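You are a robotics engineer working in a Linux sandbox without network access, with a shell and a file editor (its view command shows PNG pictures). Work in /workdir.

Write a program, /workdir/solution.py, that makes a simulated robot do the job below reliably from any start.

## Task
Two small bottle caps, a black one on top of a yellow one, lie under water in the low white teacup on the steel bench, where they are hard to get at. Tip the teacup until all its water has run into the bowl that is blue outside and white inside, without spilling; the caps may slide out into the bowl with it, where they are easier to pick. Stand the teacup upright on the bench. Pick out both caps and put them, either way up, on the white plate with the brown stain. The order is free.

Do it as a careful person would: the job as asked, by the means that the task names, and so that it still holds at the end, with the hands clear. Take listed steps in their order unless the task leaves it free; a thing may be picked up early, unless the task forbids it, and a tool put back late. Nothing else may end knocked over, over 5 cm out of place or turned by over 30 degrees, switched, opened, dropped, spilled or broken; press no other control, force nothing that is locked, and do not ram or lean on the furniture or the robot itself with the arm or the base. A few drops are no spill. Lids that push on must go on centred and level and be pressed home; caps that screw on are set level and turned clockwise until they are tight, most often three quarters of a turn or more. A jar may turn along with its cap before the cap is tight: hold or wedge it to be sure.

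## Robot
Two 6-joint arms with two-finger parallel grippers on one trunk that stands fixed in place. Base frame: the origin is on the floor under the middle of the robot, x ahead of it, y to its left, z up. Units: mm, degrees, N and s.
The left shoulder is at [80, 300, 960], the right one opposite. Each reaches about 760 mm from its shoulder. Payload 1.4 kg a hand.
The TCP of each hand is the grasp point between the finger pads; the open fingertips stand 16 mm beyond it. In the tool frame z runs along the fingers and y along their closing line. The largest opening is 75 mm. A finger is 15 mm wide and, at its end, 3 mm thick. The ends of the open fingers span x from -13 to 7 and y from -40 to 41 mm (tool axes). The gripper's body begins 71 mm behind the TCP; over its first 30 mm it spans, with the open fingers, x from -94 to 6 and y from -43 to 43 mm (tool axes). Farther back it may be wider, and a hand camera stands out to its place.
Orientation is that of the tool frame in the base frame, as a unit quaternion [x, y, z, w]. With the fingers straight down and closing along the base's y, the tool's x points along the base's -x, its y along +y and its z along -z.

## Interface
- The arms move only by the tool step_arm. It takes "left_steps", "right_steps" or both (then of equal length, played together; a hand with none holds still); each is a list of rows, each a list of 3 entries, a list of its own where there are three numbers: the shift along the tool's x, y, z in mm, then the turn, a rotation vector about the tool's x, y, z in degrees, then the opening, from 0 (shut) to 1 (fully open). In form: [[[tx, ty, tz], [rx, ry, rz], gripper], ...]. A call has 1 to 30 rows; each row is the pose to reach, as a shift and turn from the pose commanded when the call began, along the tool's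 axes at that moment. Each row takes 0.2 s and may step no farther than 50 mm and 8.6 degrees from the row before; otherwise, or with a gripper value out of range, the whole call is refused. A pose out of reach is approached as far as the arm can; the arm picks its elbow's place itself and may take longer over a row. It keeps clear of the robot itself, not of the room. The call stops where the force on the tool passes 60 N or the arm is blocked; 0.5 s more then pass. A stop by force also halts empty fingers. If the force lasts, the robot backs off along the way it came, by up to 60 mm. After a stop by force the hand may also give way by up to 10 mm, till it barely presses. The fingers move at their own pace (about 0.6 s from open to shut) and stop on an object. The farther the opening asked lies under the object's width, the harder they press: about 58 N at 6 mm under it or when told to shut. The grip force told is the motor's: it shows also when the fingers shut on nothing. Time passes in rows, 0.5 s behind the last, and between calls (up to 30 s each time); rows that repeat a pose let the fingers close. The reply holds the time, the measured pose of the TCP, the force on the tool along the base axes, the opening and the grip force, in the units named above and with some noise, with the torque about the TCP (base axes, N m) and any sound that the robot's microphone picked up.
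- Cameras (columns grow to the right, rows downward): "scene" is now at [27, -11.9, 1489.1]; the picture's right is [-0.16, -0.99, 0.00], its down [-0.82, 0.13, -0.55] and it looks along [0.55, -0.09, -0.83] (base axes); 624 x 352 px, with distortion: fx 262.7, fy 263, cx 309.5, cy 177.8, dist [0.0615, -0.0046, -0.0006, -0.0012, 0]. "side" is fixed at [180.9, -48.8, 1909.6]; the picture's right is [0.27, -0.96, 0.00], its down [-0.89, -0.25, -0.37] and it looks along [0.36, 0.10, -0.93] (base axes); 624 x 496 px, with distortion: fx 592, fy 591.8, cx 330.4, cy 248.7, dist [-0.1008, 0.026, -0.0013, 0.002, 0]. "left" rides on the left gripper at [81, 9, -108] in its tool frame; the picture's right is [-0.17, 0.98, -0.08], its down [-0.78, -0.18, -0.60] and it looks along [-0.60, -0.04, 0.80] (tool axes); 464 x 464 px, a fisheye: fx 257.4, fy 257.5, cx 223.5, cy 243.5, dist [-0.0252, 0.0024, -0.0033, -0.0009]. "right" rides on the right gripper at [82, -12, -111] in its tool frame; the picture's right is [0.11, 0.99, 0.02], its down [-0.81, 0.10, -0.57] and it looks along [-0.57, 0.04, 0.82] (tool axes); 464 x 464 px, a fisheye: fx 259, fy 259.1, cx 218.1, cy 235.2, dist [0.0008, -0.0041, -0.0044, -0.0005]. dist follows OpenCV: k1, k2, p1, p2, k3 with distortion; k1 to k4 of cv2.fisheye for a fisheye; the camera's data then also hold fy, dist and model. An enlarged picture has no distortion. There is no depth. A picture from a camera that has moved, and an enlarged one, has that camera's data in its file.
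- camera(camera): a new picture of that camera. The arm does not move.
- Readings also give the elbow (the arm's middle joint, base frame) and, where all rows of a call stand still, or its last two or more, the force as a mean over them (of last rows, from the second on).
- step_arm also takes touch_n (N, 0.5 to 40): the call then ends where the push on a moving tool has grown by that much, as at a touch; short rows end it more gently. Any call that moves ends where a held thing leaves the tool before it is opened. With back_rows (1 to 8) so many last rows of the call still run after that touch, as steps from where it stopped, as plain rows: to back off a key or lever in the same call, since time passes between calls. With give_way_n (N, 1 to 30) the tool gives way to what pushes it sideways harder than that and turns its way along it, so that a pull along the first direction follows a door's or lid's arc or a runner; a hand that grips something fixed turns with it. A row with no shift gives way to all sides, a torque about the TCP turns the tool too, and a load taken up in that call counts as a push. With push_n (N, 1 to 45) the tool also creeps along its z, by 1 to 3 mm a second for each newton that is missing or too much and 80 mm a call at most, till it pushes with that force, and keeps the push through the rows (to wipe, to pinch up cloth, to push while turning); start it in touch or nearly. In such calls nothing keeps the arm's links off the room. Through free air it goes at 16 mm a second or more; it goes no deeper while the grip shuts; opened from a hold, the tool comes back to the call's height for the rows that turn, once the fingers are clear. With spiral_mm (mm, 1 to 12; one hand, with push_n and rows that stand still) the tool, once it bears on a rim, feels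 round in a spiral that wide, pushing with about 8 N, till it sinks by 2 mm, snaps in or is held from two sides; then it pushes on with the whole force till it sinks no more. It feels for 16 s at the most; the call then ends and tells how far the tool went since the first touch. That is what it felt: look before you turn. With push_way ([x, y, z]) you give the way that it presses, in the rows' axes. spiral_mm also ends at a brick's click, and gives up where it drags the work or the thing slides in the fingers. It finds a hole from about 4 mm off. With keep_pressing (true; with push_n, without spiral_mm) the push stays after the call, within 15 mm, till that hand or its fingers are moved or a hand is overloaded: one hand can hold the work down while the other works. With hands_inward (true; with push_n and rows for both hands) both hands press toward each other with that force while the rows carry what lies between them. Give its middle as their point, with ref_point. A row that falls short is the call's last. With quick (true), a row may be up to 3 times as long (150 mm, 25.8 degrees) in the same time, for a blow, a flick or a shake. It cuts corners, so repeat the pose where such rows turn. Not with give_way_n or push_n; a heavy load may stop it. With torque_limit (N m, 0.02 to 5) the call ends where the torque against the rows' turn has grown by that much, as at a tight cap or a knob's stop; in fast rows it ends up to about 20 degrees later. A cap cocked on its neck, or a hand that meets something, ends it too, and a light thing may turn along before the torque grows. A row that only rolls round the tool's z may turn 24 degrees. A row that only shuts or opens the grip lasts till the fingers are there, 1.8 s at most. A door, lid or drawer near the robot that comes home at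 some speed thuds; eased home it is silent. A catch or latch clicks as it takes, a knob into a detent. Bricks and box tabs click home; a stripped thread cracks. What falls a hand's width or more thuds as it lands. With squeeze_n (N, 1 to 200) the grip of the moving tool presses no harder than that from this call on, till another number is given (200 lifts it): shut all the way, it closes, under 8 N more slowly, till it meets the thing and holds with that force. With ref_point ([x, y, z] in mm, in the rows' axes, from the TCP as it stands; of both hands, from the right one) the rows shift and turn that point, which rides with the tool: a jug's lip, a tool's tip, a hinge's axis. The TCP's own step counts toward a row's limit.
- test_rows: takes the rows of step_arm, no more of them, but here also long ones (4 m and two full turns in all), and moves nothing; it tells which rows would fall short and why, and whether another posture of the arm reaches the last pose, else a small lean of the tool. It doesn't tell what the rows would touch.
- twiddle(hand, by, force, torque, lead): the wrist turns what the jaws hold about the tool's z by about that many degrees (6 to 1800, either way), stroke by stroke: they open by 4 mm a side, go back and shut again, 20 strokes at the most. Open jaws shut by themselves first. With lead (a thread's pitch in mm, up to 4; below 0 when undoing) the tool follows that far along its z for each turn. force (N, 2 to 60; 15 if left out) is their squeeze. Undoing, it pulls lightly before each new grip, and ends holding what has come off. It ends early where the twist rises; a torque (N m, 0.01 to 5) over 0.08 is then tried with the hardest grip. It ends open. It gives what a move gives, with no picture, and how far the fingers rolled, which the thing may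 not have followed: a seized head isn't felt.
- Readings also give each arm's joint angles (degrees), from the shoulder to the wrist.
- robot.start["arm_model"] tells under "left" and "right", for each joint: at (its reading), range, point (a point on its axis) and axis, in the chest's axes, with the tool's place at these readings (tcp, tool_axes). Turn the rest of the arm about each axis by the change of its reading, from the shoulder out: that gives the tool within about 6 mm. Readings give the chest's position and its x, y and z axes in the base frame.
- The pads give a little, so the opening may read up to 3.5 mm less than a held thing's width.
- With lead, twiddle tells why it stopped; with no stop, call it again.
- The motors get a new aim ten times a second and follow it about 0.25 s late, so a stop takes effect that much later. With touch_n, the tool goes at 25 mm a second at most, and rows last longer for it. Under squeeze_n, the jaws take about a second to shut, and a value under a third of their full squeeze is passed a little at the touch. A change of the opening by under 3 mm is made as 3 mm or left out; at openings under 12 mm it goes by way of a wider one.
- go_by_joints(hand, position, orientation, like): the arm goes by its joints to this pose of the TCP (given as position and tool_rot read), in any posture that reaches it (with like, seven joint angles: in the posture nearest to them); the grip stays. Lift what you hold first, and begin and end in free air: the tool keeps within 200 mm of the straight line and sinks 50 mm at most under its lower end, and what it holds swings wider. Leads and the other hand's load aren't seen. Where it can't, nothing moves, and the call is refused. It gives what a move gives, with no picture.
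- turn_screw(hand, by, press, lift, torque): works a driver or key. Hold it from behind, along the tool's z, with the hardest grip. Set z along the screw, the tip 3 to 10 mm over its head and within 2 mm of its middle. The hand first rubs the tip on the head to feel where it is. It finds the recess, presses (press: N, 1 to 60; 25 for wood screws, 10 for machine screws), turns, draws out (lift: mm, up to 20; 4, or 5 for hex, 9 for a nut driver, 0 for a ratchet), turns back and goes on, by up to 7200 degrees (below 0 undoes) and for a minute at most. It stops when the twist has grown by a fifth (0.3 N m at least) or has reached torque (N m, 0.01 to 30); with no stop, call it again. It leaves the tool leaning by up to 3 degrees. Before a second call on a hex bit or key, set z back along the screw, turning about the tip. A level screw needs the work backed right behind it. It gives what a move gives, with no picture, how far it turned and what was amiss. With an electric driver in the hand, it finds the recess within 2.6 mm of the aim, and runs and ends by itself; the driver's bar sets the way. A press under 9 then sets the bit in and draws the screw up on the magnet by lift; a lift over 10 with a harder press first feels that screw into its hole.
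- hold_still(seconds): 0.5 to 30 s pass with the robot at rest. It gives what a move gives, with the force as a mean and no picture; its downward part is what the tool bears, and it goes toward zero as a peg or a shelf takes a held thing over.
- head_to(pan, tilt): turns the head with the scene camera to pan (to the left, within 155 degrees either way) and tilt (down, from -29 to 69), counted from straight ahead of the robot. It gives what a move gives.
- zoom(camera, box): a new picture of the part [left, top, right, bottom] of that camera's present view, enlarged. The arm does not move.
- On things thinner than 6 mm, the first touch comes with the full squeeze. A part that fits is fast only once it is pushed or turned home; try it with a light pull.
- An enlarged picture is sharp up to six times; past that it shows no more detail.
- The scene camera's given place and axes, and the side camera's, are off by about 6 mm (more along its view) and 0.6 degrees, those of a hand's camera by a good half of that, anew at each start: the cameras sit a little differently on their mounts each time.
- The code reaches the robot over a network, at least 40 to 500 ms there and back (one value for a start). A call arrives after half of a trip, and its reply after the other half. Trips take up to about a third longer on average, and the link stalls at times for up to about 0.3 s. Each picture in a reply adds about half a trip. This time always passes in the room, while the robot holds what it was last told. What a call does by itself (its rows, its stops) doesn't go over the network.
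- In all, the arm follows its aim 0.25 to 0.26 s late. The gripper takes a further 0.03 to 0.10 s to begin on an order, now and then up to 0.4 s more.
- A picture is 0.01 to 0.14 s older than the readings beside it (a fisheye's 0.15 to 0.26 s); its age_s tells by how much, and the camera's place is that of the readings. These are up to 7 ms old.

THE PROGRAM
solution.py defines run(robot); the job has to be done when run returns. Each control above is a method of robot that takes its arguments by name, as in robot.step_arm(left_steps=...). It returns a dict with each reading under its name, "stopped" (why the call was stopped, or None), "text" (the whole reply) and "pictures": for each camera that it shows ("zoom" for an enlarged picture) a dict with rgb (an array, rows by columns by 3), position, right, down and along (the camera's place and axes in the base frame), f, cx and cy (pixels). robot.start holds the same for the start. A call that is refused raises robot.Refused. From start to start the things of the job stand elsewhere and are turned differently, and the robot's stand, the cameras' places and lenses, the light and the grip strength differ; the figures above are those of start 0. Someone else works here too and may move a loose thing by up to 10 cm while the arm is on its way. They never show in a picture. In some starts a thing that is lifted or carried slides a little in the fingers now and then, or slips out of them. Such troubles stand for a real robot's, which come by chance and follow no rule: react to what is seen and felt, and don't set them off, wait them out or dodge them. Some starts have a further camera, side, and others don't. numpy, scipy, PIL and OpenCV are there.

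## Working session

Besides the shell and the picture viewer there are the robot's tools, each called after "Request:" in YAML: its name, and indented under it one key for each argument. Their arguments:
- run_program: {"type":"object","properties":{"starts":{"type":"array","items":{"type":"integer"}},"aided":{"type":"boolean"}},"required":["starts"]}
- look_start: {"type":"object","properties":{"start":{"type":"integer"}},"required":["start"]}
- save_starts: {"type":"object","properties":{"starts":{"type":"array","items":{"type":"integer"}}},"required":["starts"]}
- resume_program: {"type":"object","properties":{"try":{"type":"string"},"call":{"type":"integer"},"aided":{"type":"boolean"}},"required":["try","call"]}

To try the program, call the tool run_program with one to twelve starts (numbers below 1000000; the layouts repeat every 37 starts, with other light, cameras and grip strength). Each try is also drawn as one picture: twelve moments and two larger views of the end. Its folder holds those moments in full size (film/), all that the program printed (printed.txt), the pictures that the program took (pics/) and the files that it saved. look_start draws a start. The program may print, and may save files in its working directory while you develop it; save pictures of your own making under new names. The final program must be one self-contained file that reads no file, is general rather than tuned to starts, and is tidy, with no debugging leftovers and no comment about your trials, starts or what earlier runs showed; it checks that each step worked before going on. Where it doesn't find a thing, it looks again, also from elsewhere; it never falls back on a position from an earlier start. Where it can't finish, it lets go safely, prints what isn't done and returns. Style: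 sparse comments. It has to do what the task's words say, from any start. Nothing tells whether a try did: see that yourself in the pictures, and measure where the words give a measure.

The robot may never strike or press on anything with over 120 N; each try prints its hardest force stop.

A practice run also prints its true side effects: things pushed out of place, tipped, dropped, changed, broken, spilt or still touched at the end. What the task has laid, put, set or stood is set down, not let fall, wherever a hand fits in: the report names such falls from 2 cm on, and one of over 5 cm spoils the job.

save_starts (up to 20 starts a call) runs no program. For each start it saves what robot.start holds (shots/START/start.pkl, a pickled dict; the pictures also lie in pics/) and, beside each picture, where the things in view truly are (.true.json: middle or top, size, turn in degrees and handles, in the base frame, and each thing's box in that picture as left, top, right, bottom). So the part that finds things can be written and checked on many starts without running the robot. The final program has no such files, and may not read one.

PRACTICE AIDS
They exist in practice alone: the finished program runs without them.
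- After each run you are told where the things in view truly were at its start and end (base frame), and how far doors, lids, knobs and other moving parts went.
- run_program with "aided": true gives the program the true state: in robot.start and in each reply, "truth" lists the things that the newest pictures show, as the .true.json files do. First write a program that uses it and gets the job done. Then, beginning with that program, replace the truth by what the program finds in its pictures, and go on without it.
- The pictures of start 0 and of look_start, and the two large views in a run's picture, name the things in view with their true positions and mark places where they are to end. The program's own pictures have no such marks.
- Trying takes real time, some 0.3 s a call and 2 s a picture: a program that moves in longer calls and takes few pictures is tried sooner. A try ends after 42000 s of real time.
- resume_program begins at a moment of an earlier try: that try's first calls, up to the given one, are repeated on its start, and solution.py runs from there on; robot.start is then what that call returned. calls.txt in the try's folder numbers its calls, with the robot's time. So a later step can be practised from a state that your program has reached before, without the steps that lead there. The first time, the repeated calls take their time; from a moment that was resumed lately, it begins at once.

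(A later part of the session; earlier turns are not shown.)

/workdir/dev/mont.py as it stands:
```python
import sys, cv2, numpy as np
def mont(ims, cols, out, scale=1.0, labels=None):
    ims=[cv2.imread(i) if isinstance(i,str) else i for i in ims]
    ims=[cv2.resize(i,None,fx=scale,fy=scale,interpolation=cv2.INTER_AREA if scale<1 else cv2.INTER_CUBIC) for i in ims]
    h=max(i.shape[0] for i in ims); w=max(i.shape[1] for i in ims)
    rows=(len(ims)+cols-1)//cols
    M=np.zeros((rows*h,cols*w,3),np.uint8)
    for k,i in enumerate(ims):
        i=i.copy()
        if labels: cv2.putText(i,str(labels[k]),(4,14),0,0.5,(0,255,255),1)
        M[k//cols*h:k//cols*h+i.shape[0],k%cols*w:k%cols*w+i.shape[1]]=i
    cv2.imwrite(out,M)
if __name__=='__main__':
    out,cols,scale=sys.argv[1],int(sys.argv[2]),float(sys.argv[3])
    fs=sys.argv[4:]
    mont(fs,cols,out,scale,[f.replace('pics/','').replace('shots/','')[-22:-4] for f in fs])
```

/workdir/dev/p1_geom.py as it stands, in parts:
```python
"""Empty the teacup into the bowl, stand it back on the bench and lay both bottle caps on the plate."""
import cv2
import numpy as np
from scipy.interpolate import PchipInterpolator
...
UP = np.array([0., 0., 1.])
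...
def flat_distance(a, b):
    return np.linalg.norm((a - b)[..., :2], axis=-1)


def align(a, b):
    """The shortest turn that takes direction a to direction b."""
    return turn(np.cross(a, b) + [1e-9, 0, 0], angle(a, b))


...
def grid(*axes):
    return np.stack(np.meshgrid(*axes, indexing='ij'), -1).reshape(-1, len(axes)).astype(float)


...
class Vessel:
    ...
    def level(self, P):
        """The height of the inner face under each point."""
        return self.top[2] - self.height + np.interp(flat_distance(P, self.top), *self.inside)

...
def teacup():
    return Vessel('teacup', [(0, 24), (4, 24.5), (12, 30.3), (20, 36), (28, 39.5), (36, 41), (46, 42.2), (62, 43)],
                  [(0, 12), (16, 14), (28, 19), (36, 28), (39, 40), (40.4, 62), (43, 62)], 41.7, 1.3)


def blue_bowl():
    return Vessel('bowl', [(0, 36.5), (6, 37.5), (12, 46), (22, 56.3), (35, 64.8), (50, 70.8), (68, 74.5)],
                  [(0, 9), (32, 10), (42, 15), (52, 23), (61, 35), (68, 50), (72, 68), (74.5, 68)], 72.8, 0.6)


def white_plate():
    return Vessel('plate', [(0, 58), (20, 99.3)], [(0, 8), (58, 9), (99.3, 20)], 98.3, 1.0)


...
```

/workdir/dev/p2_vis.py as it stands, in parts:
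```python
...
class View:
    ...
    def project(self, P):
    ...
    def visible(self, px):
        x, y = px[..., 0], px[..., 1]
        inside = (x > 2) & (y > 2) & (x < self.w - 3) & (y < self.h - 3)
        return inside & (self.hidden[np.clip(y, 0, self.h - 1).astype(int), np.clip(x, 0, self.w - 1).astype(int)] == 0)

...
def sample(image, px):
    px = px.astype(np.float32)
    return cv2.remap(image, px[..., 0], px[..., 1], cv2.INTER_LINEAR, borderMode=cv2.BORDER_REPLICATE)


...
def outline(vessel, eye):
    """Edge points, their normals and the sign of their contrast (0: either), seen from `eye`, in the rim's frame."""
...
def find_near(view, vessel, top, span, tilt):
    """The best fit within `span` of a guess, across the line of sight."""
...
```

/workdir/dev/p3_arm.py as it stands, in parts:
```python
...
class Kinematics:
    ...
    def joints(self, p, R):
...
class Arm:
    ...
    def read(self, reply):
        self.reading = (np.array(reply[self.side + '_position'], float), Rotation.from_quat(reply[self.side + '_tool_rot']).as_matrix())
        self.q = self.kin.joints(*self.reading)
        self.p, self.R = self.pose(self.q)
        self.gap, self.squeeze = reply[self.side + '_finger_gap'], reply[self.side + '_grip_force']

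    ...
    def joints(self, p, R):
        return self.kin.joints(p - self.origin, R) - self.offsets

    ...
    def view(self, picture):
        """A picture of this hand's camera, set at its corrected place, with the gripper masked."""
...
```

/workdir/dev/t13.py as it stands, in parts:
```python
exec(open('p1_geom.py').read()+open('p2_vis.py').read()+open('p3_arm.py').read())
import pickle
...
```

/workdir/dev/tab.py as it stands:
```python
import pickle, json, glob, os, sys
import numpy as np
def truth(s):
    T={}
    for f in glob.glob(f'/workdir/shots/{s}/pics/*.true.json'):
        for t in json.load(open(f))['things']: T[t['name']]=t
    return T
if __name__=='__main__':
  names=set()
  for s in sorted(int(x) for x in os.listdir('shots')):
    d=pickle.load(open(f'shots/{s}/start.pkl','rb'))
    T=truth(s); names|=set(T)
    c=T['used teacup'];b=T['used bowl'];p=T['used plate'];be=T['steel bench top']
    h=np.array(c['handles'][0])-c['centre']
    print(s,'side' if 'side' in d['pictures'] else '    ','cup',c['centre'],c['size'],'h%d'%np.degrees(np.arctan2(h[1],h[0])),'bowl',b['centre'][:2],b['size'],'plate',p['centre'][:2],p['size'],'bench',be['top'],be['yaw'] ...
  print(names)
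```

```bash
cd /workdir/dev; cat > t10.py <<'E'
import numpy as np,glob
np.set_printoptions(suppress=True, linewidth=200, precision=2)
A=np.loadtxt('../runs/014_start34/joints.txt'); print(A[:10,[1,2,3,7,8,9,19,20,21]])
for f in sorted(glob.glob('../runs/014*')):
    A=np.loadtxt(f+'/joints.txt'); d,l,lev=A[:,:6],A[:,6:12],A[:,12:18]
    out=[]
    for j in range(6):
        m=d[:,j]!=0
        X=np.c_[d[m,j],np.ones(m.sum()),lev[m,j]]
        c=np.linalg.lstsq(X,l[m,j],rcond=1e-2)[0]; out.append('%.2f %+.2f %.2f (%.2f)'%(*c,(X@c-l[m,j]).std()))
    print(f[-7:],' | '.join(out))
E
python3 t10.py; cd ..;  for s in 0 3 6 21; do echo S$s; grep -E 'TRUE|plan|after_bowl|sight bowl' runs/014_start$s/log.txt | sed 's/array//g; s/np.float64//g'| cut -c1-170; done
```

```text
[[-1.    1.   -1.   -0.27  0.38 -0.3  -1.37 91.21 74.79]
 [ 1.   -1.   -1.   -0.11 -0.56  0.35 50.32 30.65 54.07]
 [ 1.   -1.    1.   -0.04 -0.76  0.47 48.61 28.27 68.55]
 [ 1.   -1.    1.    2.46 -5.18  2.65 48.19 26.39 70.73]
 [-1.    1.   -1.   -1.    0.31 -0.04 36.37 67.98 23.47]
 [ 1.    1.   -1.    0.77 -0.61  0.25 37.68 77.94 15.16]
 [ 1.    1.   -1.    0.56  0.47 -0.33 35.92 78.71 13.87]
 [-1.   -1.    1.   -1.   -0.54  0.19 34.84 72.73 19.09]
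 [ 1.   -1.    1.    0.58 -0.41  0.51 47.5  42.31 45.15]
 [-1.   -1.    1.   -0.67 -0.72  0.32 46.   42.81 47.97]]
_start0 0.16 -0.06 0.00 (0.08) | 0.99 +0.15 0.06 (0.54) | 1.40 -0.83 0.14 (1.19) | 0.86 +0.46 0.60 (0.71) | 0.16 +0.01 0.72 (0.18) | 0.21 -0.03 0.69 (0.20)
start21 0.22 -0.09 0.00 (0.07) | 0.63 -0.02 0.08 (0.25) | 0.48 -0.15 0.09 (0.31) | 0.38 +0.02 0.49 (0.30) | 0.35 -0.00 0.58 (0.19) | 0.22 -0.04 0.72 (0.23)
_start3 0.20 -0.08 0.00 (0.08) | 0.75 +0.08 0.09 (0.57) | 0.75 -0.33 0.08 (1.18) | 0.26 +0.20 0.67 (0.76) | 0.24 -0.04 0.70 (0.16) | 0.31 -0.05 0.51 (0.24)
start34 0.18 -0.06 0.00 (0.07) | 0.72 -0.16 -0.00 (0.56) | 0.62 -0.52 -0.09 (1.07) | 0.46 +0.27 0.22 (0.62) | 0.21 -0.16 0.20 (0.18) | 0.24 +0.10 0.33 (0.23)
_start4 0.21 -0.11 0.00 (0.11) | 0.70 +0.13 0.05 (0.45) | 0.56 -0.06 -0.01 (0.64) | 0.45 -0.02 -0.00 (0.45) | 0.20 -0.22 0.23 (0.25) | 0.23 +0.01 0.09 (0.20)
_start6 0.17 +0.06 0.00 (0.09) | 0.56 -0.41 0.05 (0.78) | 0.02 +0.87 0.16 (1.33) | 0.07 -0.55 0.48 (0.73) | 0.11 -0.04 0.89 (0.15) | 0.16 -0.05 0.67 (0.16)
S0
6 sight bowl 0.95 [ 549.8 -226.2  916.3] d [  7.4  -0.7 -11.4] tilt [ 0.7 -3.5]
TRUE up err [-5.6  0.6  1.6] tilt 1 1 gap 6.9 [('dri', ([-21., 182.,  38.]), 1)]
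plan ((33.59071556870417), (1.0), (52.0)) -12.41 [-90. -90.] 125.0
TRUE over err [-0.8  4.9  1. ] tilt 3 1 gap 6.9 [('dri', ([ -3.,  63., 117.]), 3)]
12 sight bowl 0.99 [ 540.9 -227.5  927.3] d [-1.4 -2.  -0.4] tilt [-1.2  1.1]
TRUE rise 65 err [-1.2  6.5  3.2] tilt 20 20 gap 6.9 [('dri', ([ -3.,  70., 115.]), 20)]
TRUE rise 50 err [-1.   5.5  5.4] tilt 44 45 gap 6.9 [('dri', ([ -2.,  44., 119.]), 2)]
TRUE rise 24 err [-0.6  3.4  7.6] tilt 69 69 gap 6.9 [('dri', ([ -4.,  24., 108.]), 28)]
TRUE rise 6 err [ 1.2  1.9 10.5] tilt 94 95 gap 6.7 [('dri', ([-18.,   1.,  15.]), 3), ('lid', ([  8., -23.,  19.]), 15)]
TRUE rise 16 err [ 2.9 -0.  12.3] tilt 120 120 gap 6.7 [('dri', ([-5., 18., 15.]), 1)]
TRUE rise 24 err [3.8 1.9 9.8] tilt 122 125 gap 6.2 [('dri', ([-5., 18., 15.]), 1)]
TRUE end err [3.8 1.9 9.9] tilt 122 125 gap 6.2 [('dri', ([-5., 18., 15.]), 1)]
15 sight bowl 0.97 [ 537.6 -229.   924.7] d [-3.8 -1.8 -2.1] tilt [ 1.4 -0.5]
CAPS after_bowl [('dri', ([-5., 18., 15.]), 1), ('lid', ([  6., -16.,  15.]), 0)]
CAPS after_bowl2 [('dri', ([-5., 18., 15.]), 1), ('lid', ([  6., -16.,  15.]), 0)]
S3
6 sight bowl 0.96 [ 559.9 -378.4  928.7] d [-2.2  4.5  7. ] tilt [ 0.3 -0.8]
TRUE up err [-6.6  0.2  1. ] tilt 2 1 gap 7.0 [('dri', ([-21., 278.,  40.]), 2)]
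plan ((27.08540699753831), (1.0), (52.0)) -18.91 [ -90. -108.] 120.0
TRUE over err [-2.2  7.7  0.1] tilt 3 1 gap 7.0 [('dri', ([ -4.,  62., 123.]), 3)]
12 sight bowl 0.96 [ 562.  -388.8  920.4] d [-0.  -5.9 -1.3] tilt [-0.3  0.5]
TRUE rise 66 err [-1.1  1.7 -1.1] tilt 19 21 gap 7.0 [('dri', ([ -2.,  60., 112.]), 19)]
TRUE rise 50 err [ 0.6 -1.9 -0.4] tilt 43 45 gap 7.0 [('dri', ([  1.,  38., 102.]), 1)]
TRUE rise 24 err [-0.6 -2.6  1.6] tilt 67 69 gap 7.0 [('dri', ([  0.,  15., 107.]), 29)]
TRUE rise 10 err [-2.4 -4.4  2.1] tilt 93 95 gap 7.0 [('dri', ([ 9., 17., 15.]), 2), ('lid', ([ -1., -12.,  15.]), 180)]
TRUE rise 17 err [-2.8 -3.7  4.9] tilt 119 120 gap 7.0 [('dri', ([-1., 19., 15.]), 1), ('lid', ([ -1., -12.,  15.]), 180)]
TRUE end err [-2.8 -3.7  5. ] tilt 119 120 gap 7.0 [('dri', ([-1., 19., 15.]), 1), ('lid', ([ -1., -12.,  15.]), 180)]
15 sight bowl 0.93 [ 557.2 -377.5  926.8] d [-4.9  9.7  5.7] tilt [0.6 0.7]
CAPS after_bowl [('dri', ([-1., 19., 15.]), 1), ('lid', ([ -1., -12.,  15.]), 180)]
CAPS after_bowl2 [('dri', ([-1., 19., 15.]), 1), ('lid', ([ -1., -12.,  15.]), 180)]
S6
6 sight bowl 0.95 [ 698.7 -217.3  909.2] d [ 5.  -4.1 -4.8] tilt [-0.5  0.6]
TRUE up err [-6.4  2.7 -4.6] tilt 1 2 gap 7.2 [('dri', ([-148.,  159.,   27.]), 1)]
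plan ((31.438883808718835), (1.0), (52.0)) -56.56 [ -72. -132.] 130.0
TRUE over err [-3.8  3.8 -5.4] tilt 6 1 gap 6.8 [('dri', ([-25.,  52., 110.]), 6)]
12 sight bowl 0.91 [ 700.7 -216.3  912.8] d [ 5.2 -1.6  1.4] tilt [-0.3  1.7]
TRUE rise 65 err [ 0.4  1.6 -3.9] tilt 21 20 gap 6.5 [('dri', ([-16.,  48., 108.]), 12)]
TRUE rise 50 err [ 0.9  1.8 -2.9] tilt 45 45 gap 6.5 [('dri', ([ -3.,  42., 102.]), 1)]
TRUE rise 27 err [ 3.1  1.9 -2.2] tilt 70 70 gap 6.1 [('dri', ([  3.,  18., 104.]), 25)]
TRUE rise 20 err [3.  1.3 1.6] tilt 96 96 gap 6.1 [('dri', ([-10., -15.,  14.]), 180), ('lid', ([-10., -15.,  30.]), 74)]
TRUE rise 17 err [ 2.3 -3.6  3.6] tilt 120 120 gap 5.8 [('dri', ([-10., -15.,  14.]), 180), ('lid', ([-10., -15.,  30.]), 75)]
TRUE rise 33 err [ 1.9 -4.   4.5] tilt 130 130 gap 5.8 [('dri', ([-10., -15.,  14.]), 180), ('lid', ([-10., -15.,  30.]), 75)]
TRUE end err [ 1.9 -5.   4.6] tilt 130 130 gap 5.8 [('dri', ([-10., -15.,  14.]), 180), ('lid', ([-10., -15.,  30.]), 75)]
15 sight bowl 0.97 [ 693.5 -215.   911.9] d [-4.4  0.3 -0.9] tilt [-0.   0.3]
CAPS after_bowl [('dri', ([-10., -15.,  14.]), 180), ('lid', ([-10., -15.,  30.]), 75)]
CAPS after_bowl2 [('dri', ([-10., -15.,  14.]), 180), ('lid', ([-10., -15.,  30.]), 75)]
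S21
6 sight bowl 0.98 [ 387.7 -300.5  916.1] d [-0.8 -5.6  0.9] tilt [1.1 3.4]
TRUE up err [-3.2  4.2 -1.3] tilt 1 2 gap 6.3 [('dri', ([ 85., 173.,  35.]), 1)]
plan ((27.450139563360345), (1.0), (52.0)) -18.55 [-108. -108.] 125.0
TRUE over err [-2.  9. -4.] tilt 2 1 gap 6.3 [('dri', ([ 15.,  61., 117.]), 2)]
12 sight bowl 0.93 [ 391.9 -303.3  920.5] d [ 3.5 -8.4  5.3] tilt [-2.4  2.9]
TRUE rise 66 err [-0.3  1.5  2.8] tilt 20 20 gap 6.3 [('dri', ([ 15.,  53., 114.]), 14)]
TRUE rise 50 err [-1.9  1.7  5.2] tilt 44 45 gap 6.3 [('dri', ([  6.,  38., 121.]), 4)]
TRUE rise 24 err [-1.3  0.1  6.6] tilt 69 70 gap 6.3 [('dri', ([  5.,  17., 109.]), 29)]
TRUE rise 0 err [-0.4 -1.1  8.1] tilt 94 94 gap 6.1 [('dri', ([  1., -18.,  16.]), 2), ('lid', ([-13.,  10.,  15.]), 180)]
TRUE rise 15 err [-1.3 -3.   8.2] tilt 120 120 gap 6.1 [('dri', ([ -2., -19.,  16.]), 1), ('lid', ([-13.,  10.,  15.]), 180)]
TRUE rise 23 err [-1.1 -4.1  8.7] tilt 124 125 gap 6.1 [('dri', ([ -3., -19.,  16.]), 0), ('lid', ([-13.,  10.,  15.]), 180)]
TRUE end err [-1.1 -4.1  8.7] tilt 124 125 gap 6.1 [('dri', ([ -3., -19.,  17.]), 2), ('lid', ([-13.,  10.,  15.]), 180)]
15 sight bowl 0.98 [ 384.6 -299.6  913.6] d [-2.6  1.9 -2.8] tilt [-2.2  1.8]
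CAPS after_bowl [('dri', ([ -3., -19.,  16.]), 1), ('lid', ([-13.,  10.,  15.]), 180)]
CAPS after_bowl2 [('dri', ([ -3., -19.,  16.]), 1), ('lid', ([-13.,  10.,  15.]), 180)]
```

```bash
cd /workdir/runs; python3 ../dev/mont.py /tmp/m.png 4 0.8 014_start{0,3,6,21}/d*after_bowl.jpg 014_start{0,3,6,21}/d*after_cup.jpg 014_start{0,3,6,21}/d*before_teacup.jpg 014_start{4,34}/d011*.jpg 014_start{3,21}/d*before_plate.jpg
```

```text
(no output)
```

View /tmp/m.png

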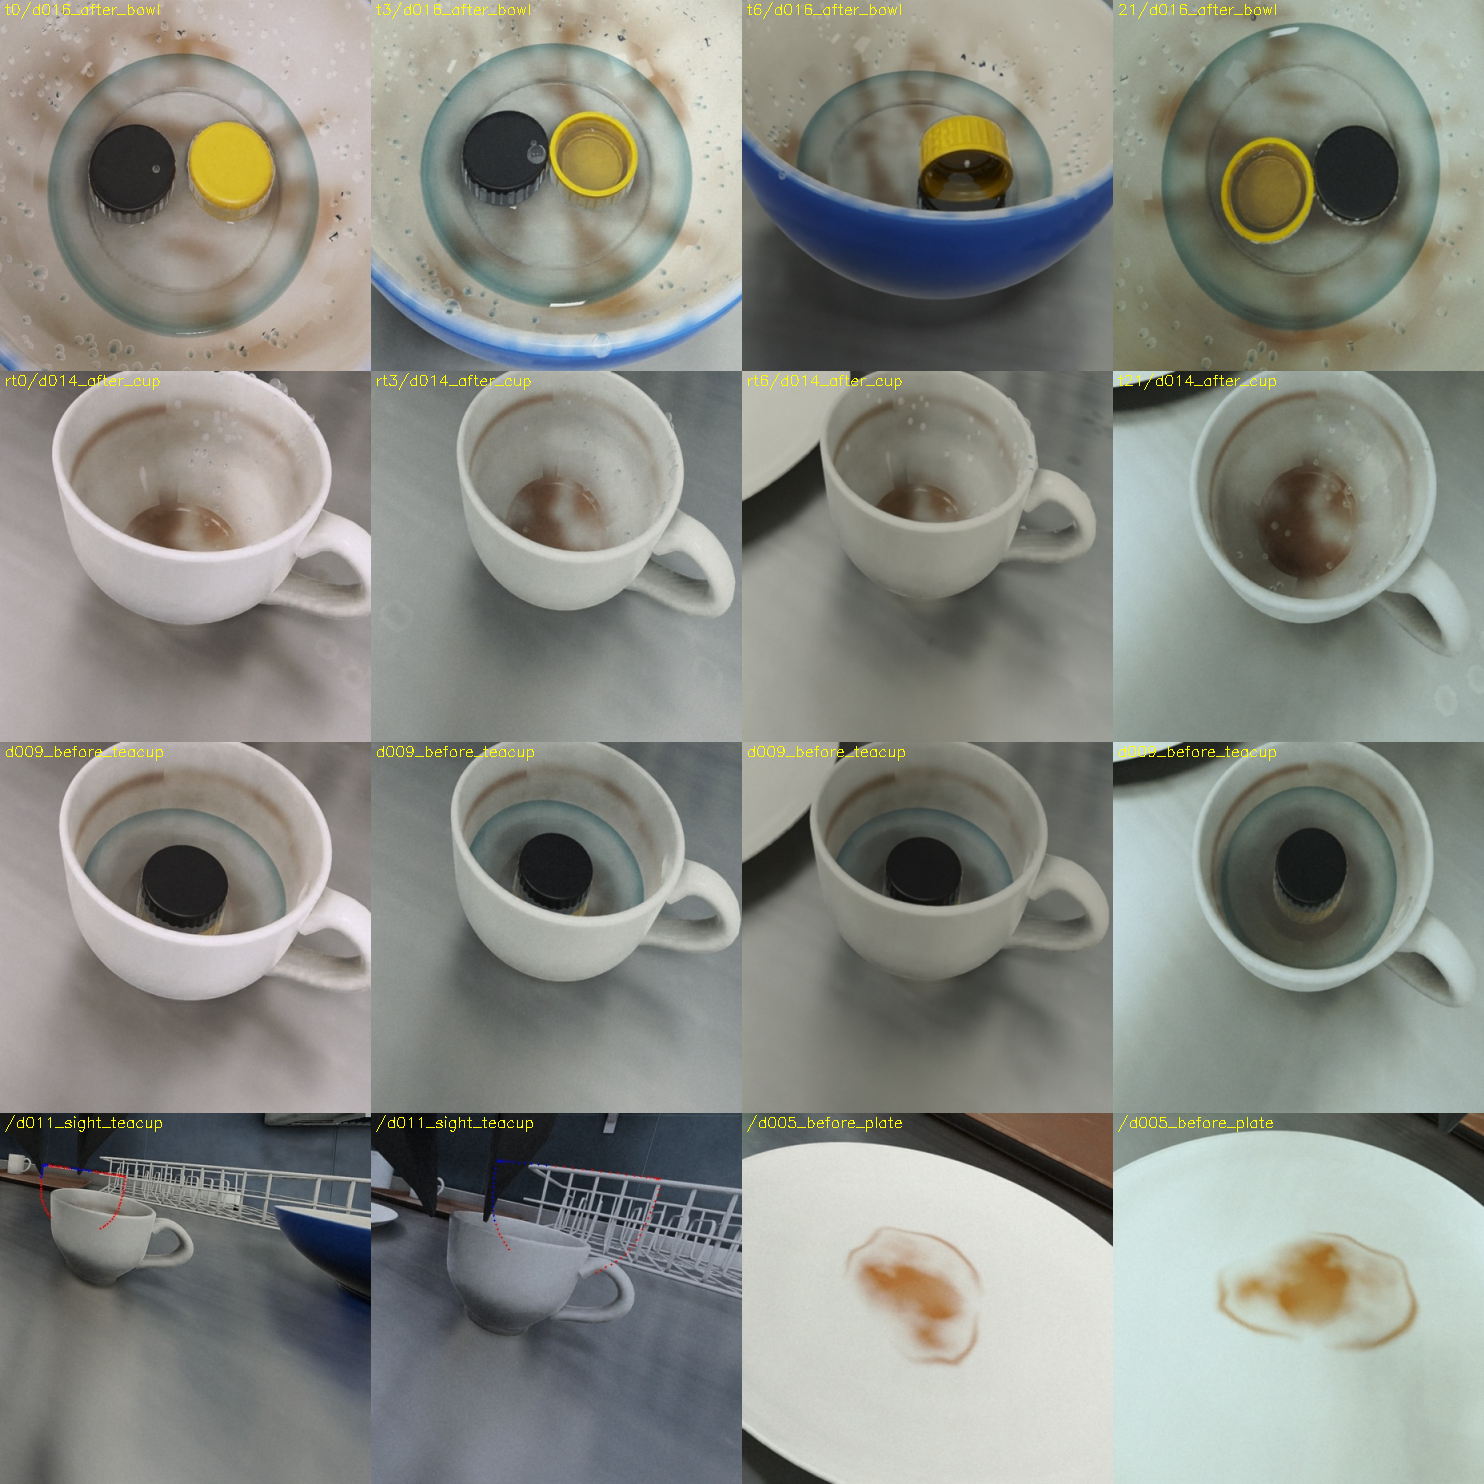

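```bash
cd /workdir/dev
cat >> p2_vis.py <<'E'
def cap_masks(view, P, vessel):
    """Which of the level grid of points P look black and which yellow, against their surroundings."""
    px = view.project(P)
    seen = view.visible(px)
    if vessel is not None:
        at_rim = P + (view.p - P) * (vessel.top[2] - P[0, 0, 2]) / (view.p[2] - P[0, 0, 2])
        seen &= flat_distance(at_rim, vessel.top) < vessel.rim - 3
    colour, plain = np.log(sample(view.soft, px) + 8), seen
    for _ in range(3):
        mean = cv2.GaussianBlur(np.dstack([colour * plain[..., None], plain]).astype(np.float32), (0, 0), 20)
        r, g, b = np.moveaxis(colour - mean[..., :3] / np.maximum(mean[..., 3:], 1e-6), -1, 0)
        plain = seen & (g > -0.25) & (g - b < 0.2)
    return {'black': seen & (np.maximum(r, b) < -0.48) & (np.abs(r - b) < 0.35),
            'yellow': seen & (g - b > 0.45) & (r - g < 0.35 * (g - b))}


def find_caps(view, middle, span, vessel=None):
    """The caps within `span` of a point and at its height, in a vessel or on the bench; the most complete first."""
    steps = np.arange(-span, span + 1)
    P = middle + grid(steps, steps, [0]).reshape(len(steps), -1, 3)
    masks, caps = cap_masks(view, P, vessel), []
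    for colour, other in (COLOURS, COLOURS[::-1]):
        mask = cv2.morphologyEx(masks[colour].astype(np.uint8), cv2.MORPH_CLOSE, np.ones((3, 3)))
        cv2.drawContours(mask, cv2.findContours(mask, cv2.RETR_EXTERNAL, cv2.CHAIN_APPROX_SIMPLE)[0], -1, 1, -1)
        mask = cv2.morphologyEx(mask, cv2.MORPH_OPEN, cv2.getStructuringElement(cv2.MORPH_ELLIPSE, (5, 5)))
        for contour in cv2.findContours(mask, cv2.RETR_EXTERNAL, cv2.CHAIN_APPROX_SIMPLE)[0]:
            (j, i), radius = cv2.minEnclosingCircle(contour)
            place = middle + [i - span, j - span, 0]
            stretch = CAP_HEIGHT * flat_distance(place, view.p) / (view.p[2] - place[2])
            fullness = cv2.contourArea(contour) / (CAP_RADIUS * (np.pi * CAP_RADIUS + 1.5 * stretch))
            if 10 < radius < CAP_RADIUS + stretch / 2 + 5 and fullness > 0.17:
                hull = cv2.fillConvexPoly(np.zeros_like(mask), cv2.convexHull(contour), 1)
                caps.append(Cap(colour, place, fullness, masks[other][hull > 0].mean(), vessel))
    return sorted(caps, key=lambda cap: -cap.fullness)


E
python3 - <<'E'
s=open('p1_geom.py').read()
s=s.replace('import cv2\n','from collections import namedtuple\n\nimport cv2\n')
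s=s.rstrip('\n')+'''


CAP_RADIUS, CAP_HEIGHT = 15.5, 12.5
COLOURS = ('black', 'yellow')
Cap = namedtuple('Cap', 'colour place fullness covered vessel')


'''
open('p1_geom.py','w').write(s)
E
cat > lib.py <<'E'
import pickle,glob,sys,time
exec(''.join(l for f in sorted(glob.glob('/workdir/dev/p[0-9]_*.py')) for l in open(f) if '#DBG' not in l))
from mont import mont
from tab import truth
np.set_printoptions(suppress=True, linewidth=200, precision=1)
def mk(d):
    v=View.__new__(View); v.__dict__=dict(d); v.soft=cv2.GaussianBlur(v.rgb.astype(np.float32),(0,0),0.9); return v
E
cat > t14.py <<'E'
from lib import *
ims=[]
for f in sorted(glob.glob('../runs/014*/d*after_*.pkl')+glob.glob('../runs/014*/d*before*.pkl')):
    if 'bowl2' in f: continue
    D=pickle.load(open(f,'rb')); v=mk(D['view'])
    V=blue_bowl() if 'bowl' in f else teacup() if 'cup' in f else white_plate(); V.top=D['top']
    m=V.top.copy(); m[2]=V.level(m)+9
    caps=find_caps(v,m,55,V)
    T=D['truth']
    if caps: print(f[11:],[(c.colour,(c.place-V.top)[:2],round(c.fullness,2),round(c.covered,2)) for c in caps], [(n[:3],(T[n]['centre']-D['b0'])[:2],T[n]['size']) for n in ('lid','drink bottle cap') if n in T] if 'after_bowl' in f else '')
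E
python3 t14.py | sed 's/array//g; s/np.float64//g'
```

```text
_start0/d009_before_teacup.pkl [('black', ([4.1, 2.9]), (0.84), (0.0))] 
_start0/d016_after_bowl.pkl [('black', ([-11.5,  17.7]), (0.82), (0.0)), ('yellow', ([  0.1, -16.3]), (0.74), (0.0))] [('lid', ([  6., -16.]), [32.0, 32.0, 13.0]), ('dri', ([-5., 18.]), [31.0, 30.0, 12.0])]
_start21/d009_before_teacup.pkl [('black', ([2.2, 1.2]), (0.87), (0.0))] 
_start21/d014_after_cup.pkl [('black', ([-18.,   2.]), (0.17), (0.0))] 
_start21/d016_after_bowl.pkl [('black', ([ -5.2, -18.7]), (1.0), (0.03)), ('yellow', ([-13. ,  10.2]), (0.93), (0.02))] [('lid', ([-13.,  10.]), [32.0, 32.0, 13.0]), ('dri', ([ -3., -19.]), [31.0, 30.0, 12.0])]
_start3/d009_before_teacup.pkl [('black', ([4.6, 2.5]), (0.83), (0.0))] 
_start3/d016_after_bowl.pkl [('black', ([-3.1, 19. ]), (0.84), (0.0)), ('yellow', ([ -0.1, -11.7]), (0.81), (0.0))] [('lid', ([ -1., -12.]), [32.0, 32.0, 13.0]), ('dri', ([-1., 19.]), [31.0, 30.0, 12.0])]
_start34/d009_before_teacup.pkl [('black', ([7. , 3.5]), (0.61), (0.0))] 
_start34/d014_after_cup.pkl [('black', ([5.5, 2.9]), (0.64), (0.0))] 
_start4/d009_before_teacup.pkl [('black', ([3.7, 1.3]), (0.86), (0.0))] 
_start4/d014_after_cup.pkl [('black', ([3.3, 2.6]), (0.9), (0.0))] 
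_start6/d009_before_teacup.pkl [('black', ([6.2, 3.2]), (0.74), (0.0))] 
_start6/d016_after_bowl.pkl [('yellow', ([  4.5, -11.5]), (0.56), (0.05))] [('lid', ([-10., -15.]), [32.0, 32.0, 13.0]), ('dri', ([-10., -15.]), [31.0, 30.0, 12.0])]
```

```bash
cd /workdir/runs; python3 - <<'E'
import sys; sys.path.insert(0,'/workdir/dev')
from lib import *
ims=[]
for f in ['014_start0/d015_sight_bowl.pkl','014_start3/d015_sight_bowl.pkl','014_start0/d012_sight_bowl.pkl','014_start6/d015_sight_bowl.pkl']:
    D=pickle.load(open(f,'rb')); v=mk(D['view']); V=blue_bowl(); B=align(UP,D['axis'])
    im=cv2.resize(v.rgb[...,::-1],None,fx=2,fy=2,interpolation=cv2.INTER_CUBIC)
    U=v.project(D['top']+outline(V,(v.p-D['top'])@B)[0]@B.T)*2+0.5
    for u in U: cv2.circle(im,tuple(np.int32(np.round(u))),1,(0,0,255),-1)
    ims.append(im[:520,110:790][::-1,::-1])
mont(ims,2,'/tmp/a.png')
E
```

```text
(no output)
```

View /tmp/a.png

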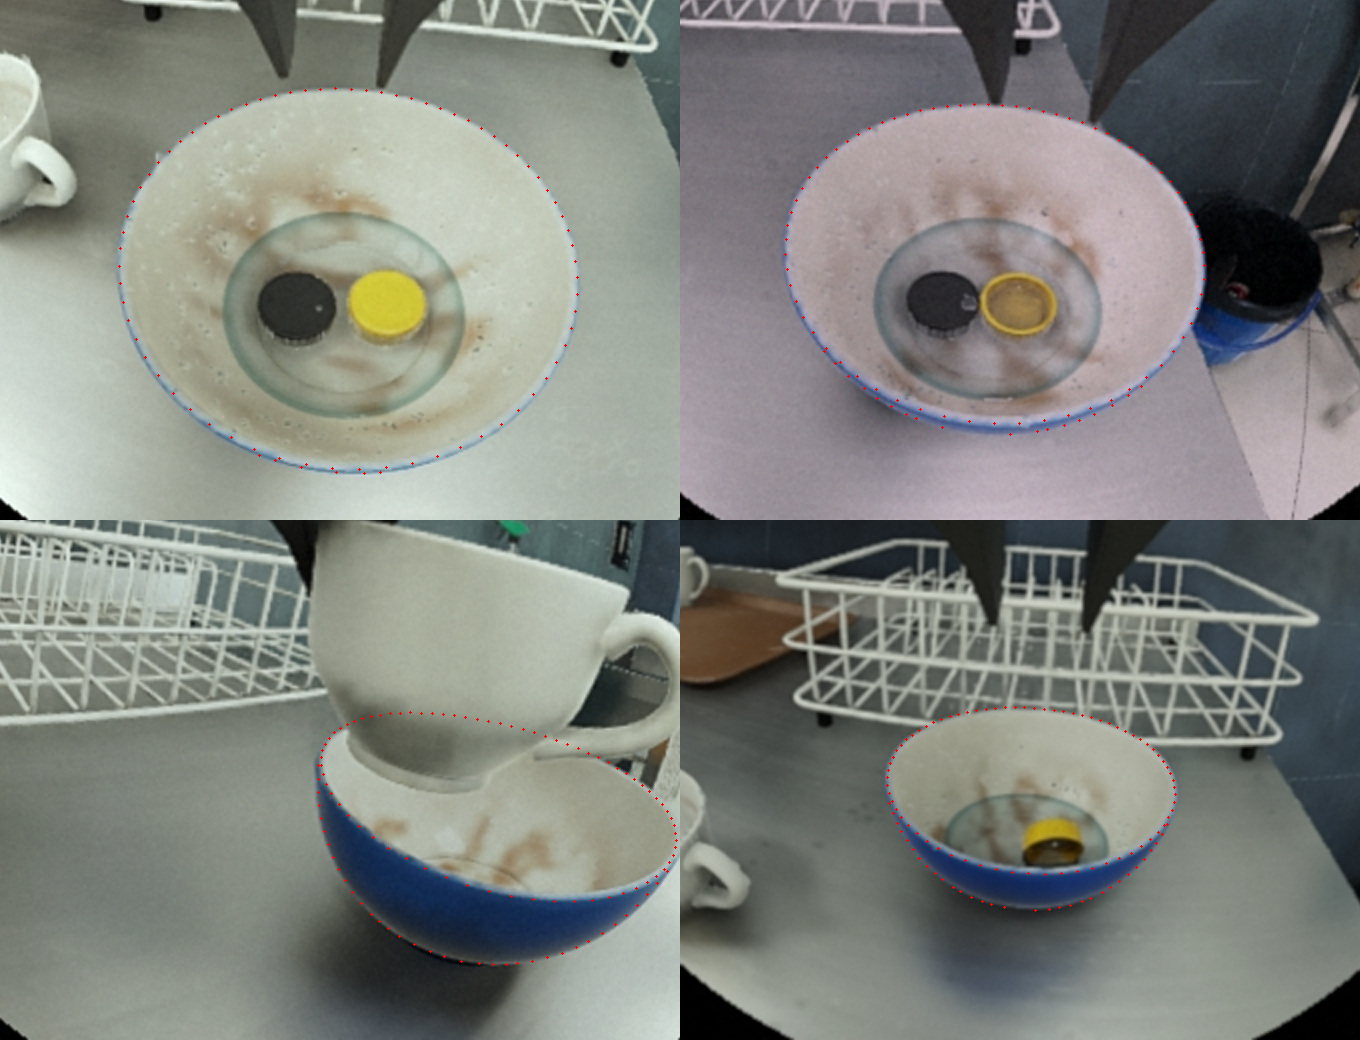

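```bash
cd /workdir/runs; python3 - <<'E'
import sys; sys.path.insert(0,'/workdir/dev')
from lib import *
for s in (0,3,21):
  for f in sorted(glob.glob(f'014_start{s}/d*after_bowl*.pkl')):
    D=pickle.load(open(f,'rb')); V=blue_bowl(); V.top=D['top']; m=V.top-UP*50
    w=mk(D['whole']); sh,t,a=find_near(w,V,V.top,12,4)
    print(s,'eye',w.p-V.top,'refit',t-V.top,np.degrees(a[:2]),[[(c.place-V.top)[:2] for c in find_caps(mk(D[k]),m,55,V)] for k in('view','whole')])
E
grep -A3 '^15 sight' 014_start0/log.txt | cut -c1-150; grep -A1 -E '^(4|6|8|10|11|12|13) sight' 014_start0/log.txt | cut -c1-150
```

```text
0 eye [-96.  -15.3 138.3] refit [-2.  -1.   2.7] [ 0.6 -0.7] [[array([-11.5,  17.7]), array([  0.1, -16.3])], [array([-6.7, 17.7]), array([  4.6, -16.5])]]
0 eye [-96.  -15.6 138.4] refit [-3.7 -1.8 -2.7] [ 1.2 -0.5] [[array([-11.8,  17.4]), array([  0.1, -16.7])], [array([-11.2,  16.2]), array([ -0.3, -17.2])]]
3 eye [-120.3    8.7  132. ] refit [0. 0. 0.] [0.4 0.8] [[array([-3.1, 19. ]), array([ -0.1, -11.7])], [array([ -1. , -11.7]), array([-2.9, 19. ])]]
3 eye [-120.3    8.7  132. ] refit [-0.1  0.1  0.1] [0.4 0.9] [[array([-3.2, 19.5]), array([ -0.1, -11.7])], [array([ -0.9, -12. ]), array([-2.9, 19. ])]]
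21 eye [-41.5  -2.5 158.7] refit [-2.5  1.8 -2.8] [-2.   1.7] [[array([ -5.2, -18.7]), array([-13. ,  10.2])], [array([-13. ,   9.5]), array([ -5.3, -19.2])]]
21 eye [-41.5  -2.5 158.7] refit [-2.6  2.  -2.8] [-2.1  1.9] [[array([ -5.2, -18.7]), array([-13. ,  10.2])], [array([-13. ,   9.5]), array([ -5.4, -19.2])]]
15 sight bowl 0.97 [ 537.6 -229.   924.7] d [-3.8 -1.8 -2.1] tilt [ 1.4 -0.5]
CAPS after_bowl [('dri', array([-5., 18., 15.]), 1), ('lid', array([  6., -16.,  15.]), 0)]
CAPS after_bowl2 [('dri', array([-5., 18., 15.]), 1), ('lid', array([  6., -16.,  15.]), 0)]
4 sight plate 0.83 [447.1 268.4 891.2] d [-24.2   5.   11.5] tilt [ 0.2 -4.6]
     cal [-0.6  0.8  0.3  0.4  1.9 -1.2  9.7  8.3  1.7] res [-1.5 -1.3 -0.3] [-0.8 -2.1]
--
6 sight bowl 0.95 [ 549.8 -226.2  916.3] d [  7.4  -0.7 -11.4] tilt [ 0.7 -3.5]
CAPS before_bowl [('dri', array([ -9., 183.,  26.]), 0)]
--
8 sight teacup 0.97 [542.9 -39.8 913. ] d [ 9.7  2.6 -8.6] tilt [ 1.1 -3.2]
     cal [-0.4  0.5  0.3  1.4  4.7 -0.3  3.1 16.9  4.5] res [ 1.9  1.2 -3.7] [ 0.6 -1. ]
--
10 sight teacup 0.9 [532.5 -40.5 914.4] d [-2.6  0.7 -3.5] tilt [ 1.4 -2.4]
     cal [-0.4  0.7  0.2  1.1  4.4 -2.5  0.7 16.2  6.5] res [ 0.6  0.7 -3.5] [ 0.5 -1.2]
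--
11 sight teacup 0.82 [534.2 -42.3 917.1] d [ 0.4 -0.6 -1. ] tilt [ 1.1 -1. ]
     cal [-0.4  0.7  0.2  0.9  4.3 -3.3 -1.  16.   7.4] res [ 0.8  0.  -2.9] [ 0.6 -0.5]
--
12 sight bowl 0.99 [ 540.9 -227.5  927.3] d [-1.4 -2.  -0.4] tilt [-1.2  1.1]
     cal [-0.4  0.6  0.4  0.9  3.7 -3.7  0.5 15.4  8.3] res [-0.9 -1.6 -0.9] [-0.6  0.8]
--
13 sight teacup 0.96 [541.  -36.7 920.5] d [7.  5.7 1.7] tilt [ 0.2 -0.7]
     cal [-0.3  0.6  0.1  1.2  3.9 -3.6 -0.1 14.6  7.3] res [ 6.5  4.7 -1. ] [ 0.2 -0.6]
```

```bash
cd /workdir/runs; python3 - <<'E'
import sys; sys.path.insert(0,'/workdir/dev')
from lib import *
import json
fs=sorted(glob.glob('014_start0/pics/*right.png'))[-6:]
g=[cv2.imread(f,0).astype(np.float32) for f in fs]
for f,a in zip(fs,g):
    j=json.load(open(f[:-3]+'json')) if glob.glob(f[:-3]+'json') else {}
    print(f,np.round(cv2.phaseCorrelate(g[0][20:200,100:360],a[20:200,100:360])[0],2),np.round(cv2.phaseCorrelate(g[0][200:400,100:360],a[200:400,100:360])[0],2),j.get('position'),j.get('age_s'))
mont(fs,3,'/tmp/a.png',0.8)
E
tail -14 014_start0/calls.txt
```

```text
014_start0/pics/078_right.png [-0. -0.] [0. 0.] [420.2, -101.1, 1038.3] 0.184
014_start0/pics/080_right.png [-0.5 -0.2] [-0.1  0. ] [451.6, -242.1, 1051.0] 0.179
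014_start0/pics/081_right.png [ 0.1 -0.1] [-0.1  0. ] [451.1, -242.1, 1055.0] 0.163
014_start0/pics/083_right.png [-0.2  0.4] [-0.3  0.1] [451.2, -242.1, 1055.2] 0.167
014_start0/pics/086_right.png [-0.2  0. ] [-0.3  0. ] [451.2, -242.1, 1055.2] 0.185
014_start0/pics/088_right.png [0.  0.2] [-0.3  0.1] [451.2, -242.1, 1055.2] 0.166
61 91.7 s camera
62 91.8 s zoom
63 92.1 s camera
64 92.3 s zoom
65 92.5 s camera
66 95.0 s step_arm
67 95.1 s camera
68 95.3 s camera
69 95.5 s zoom
70 95.7 s camera
71 100.4 s step_arm
72 100.5 s camera
73 100.7 s zoom
74 101.0 s camera
```

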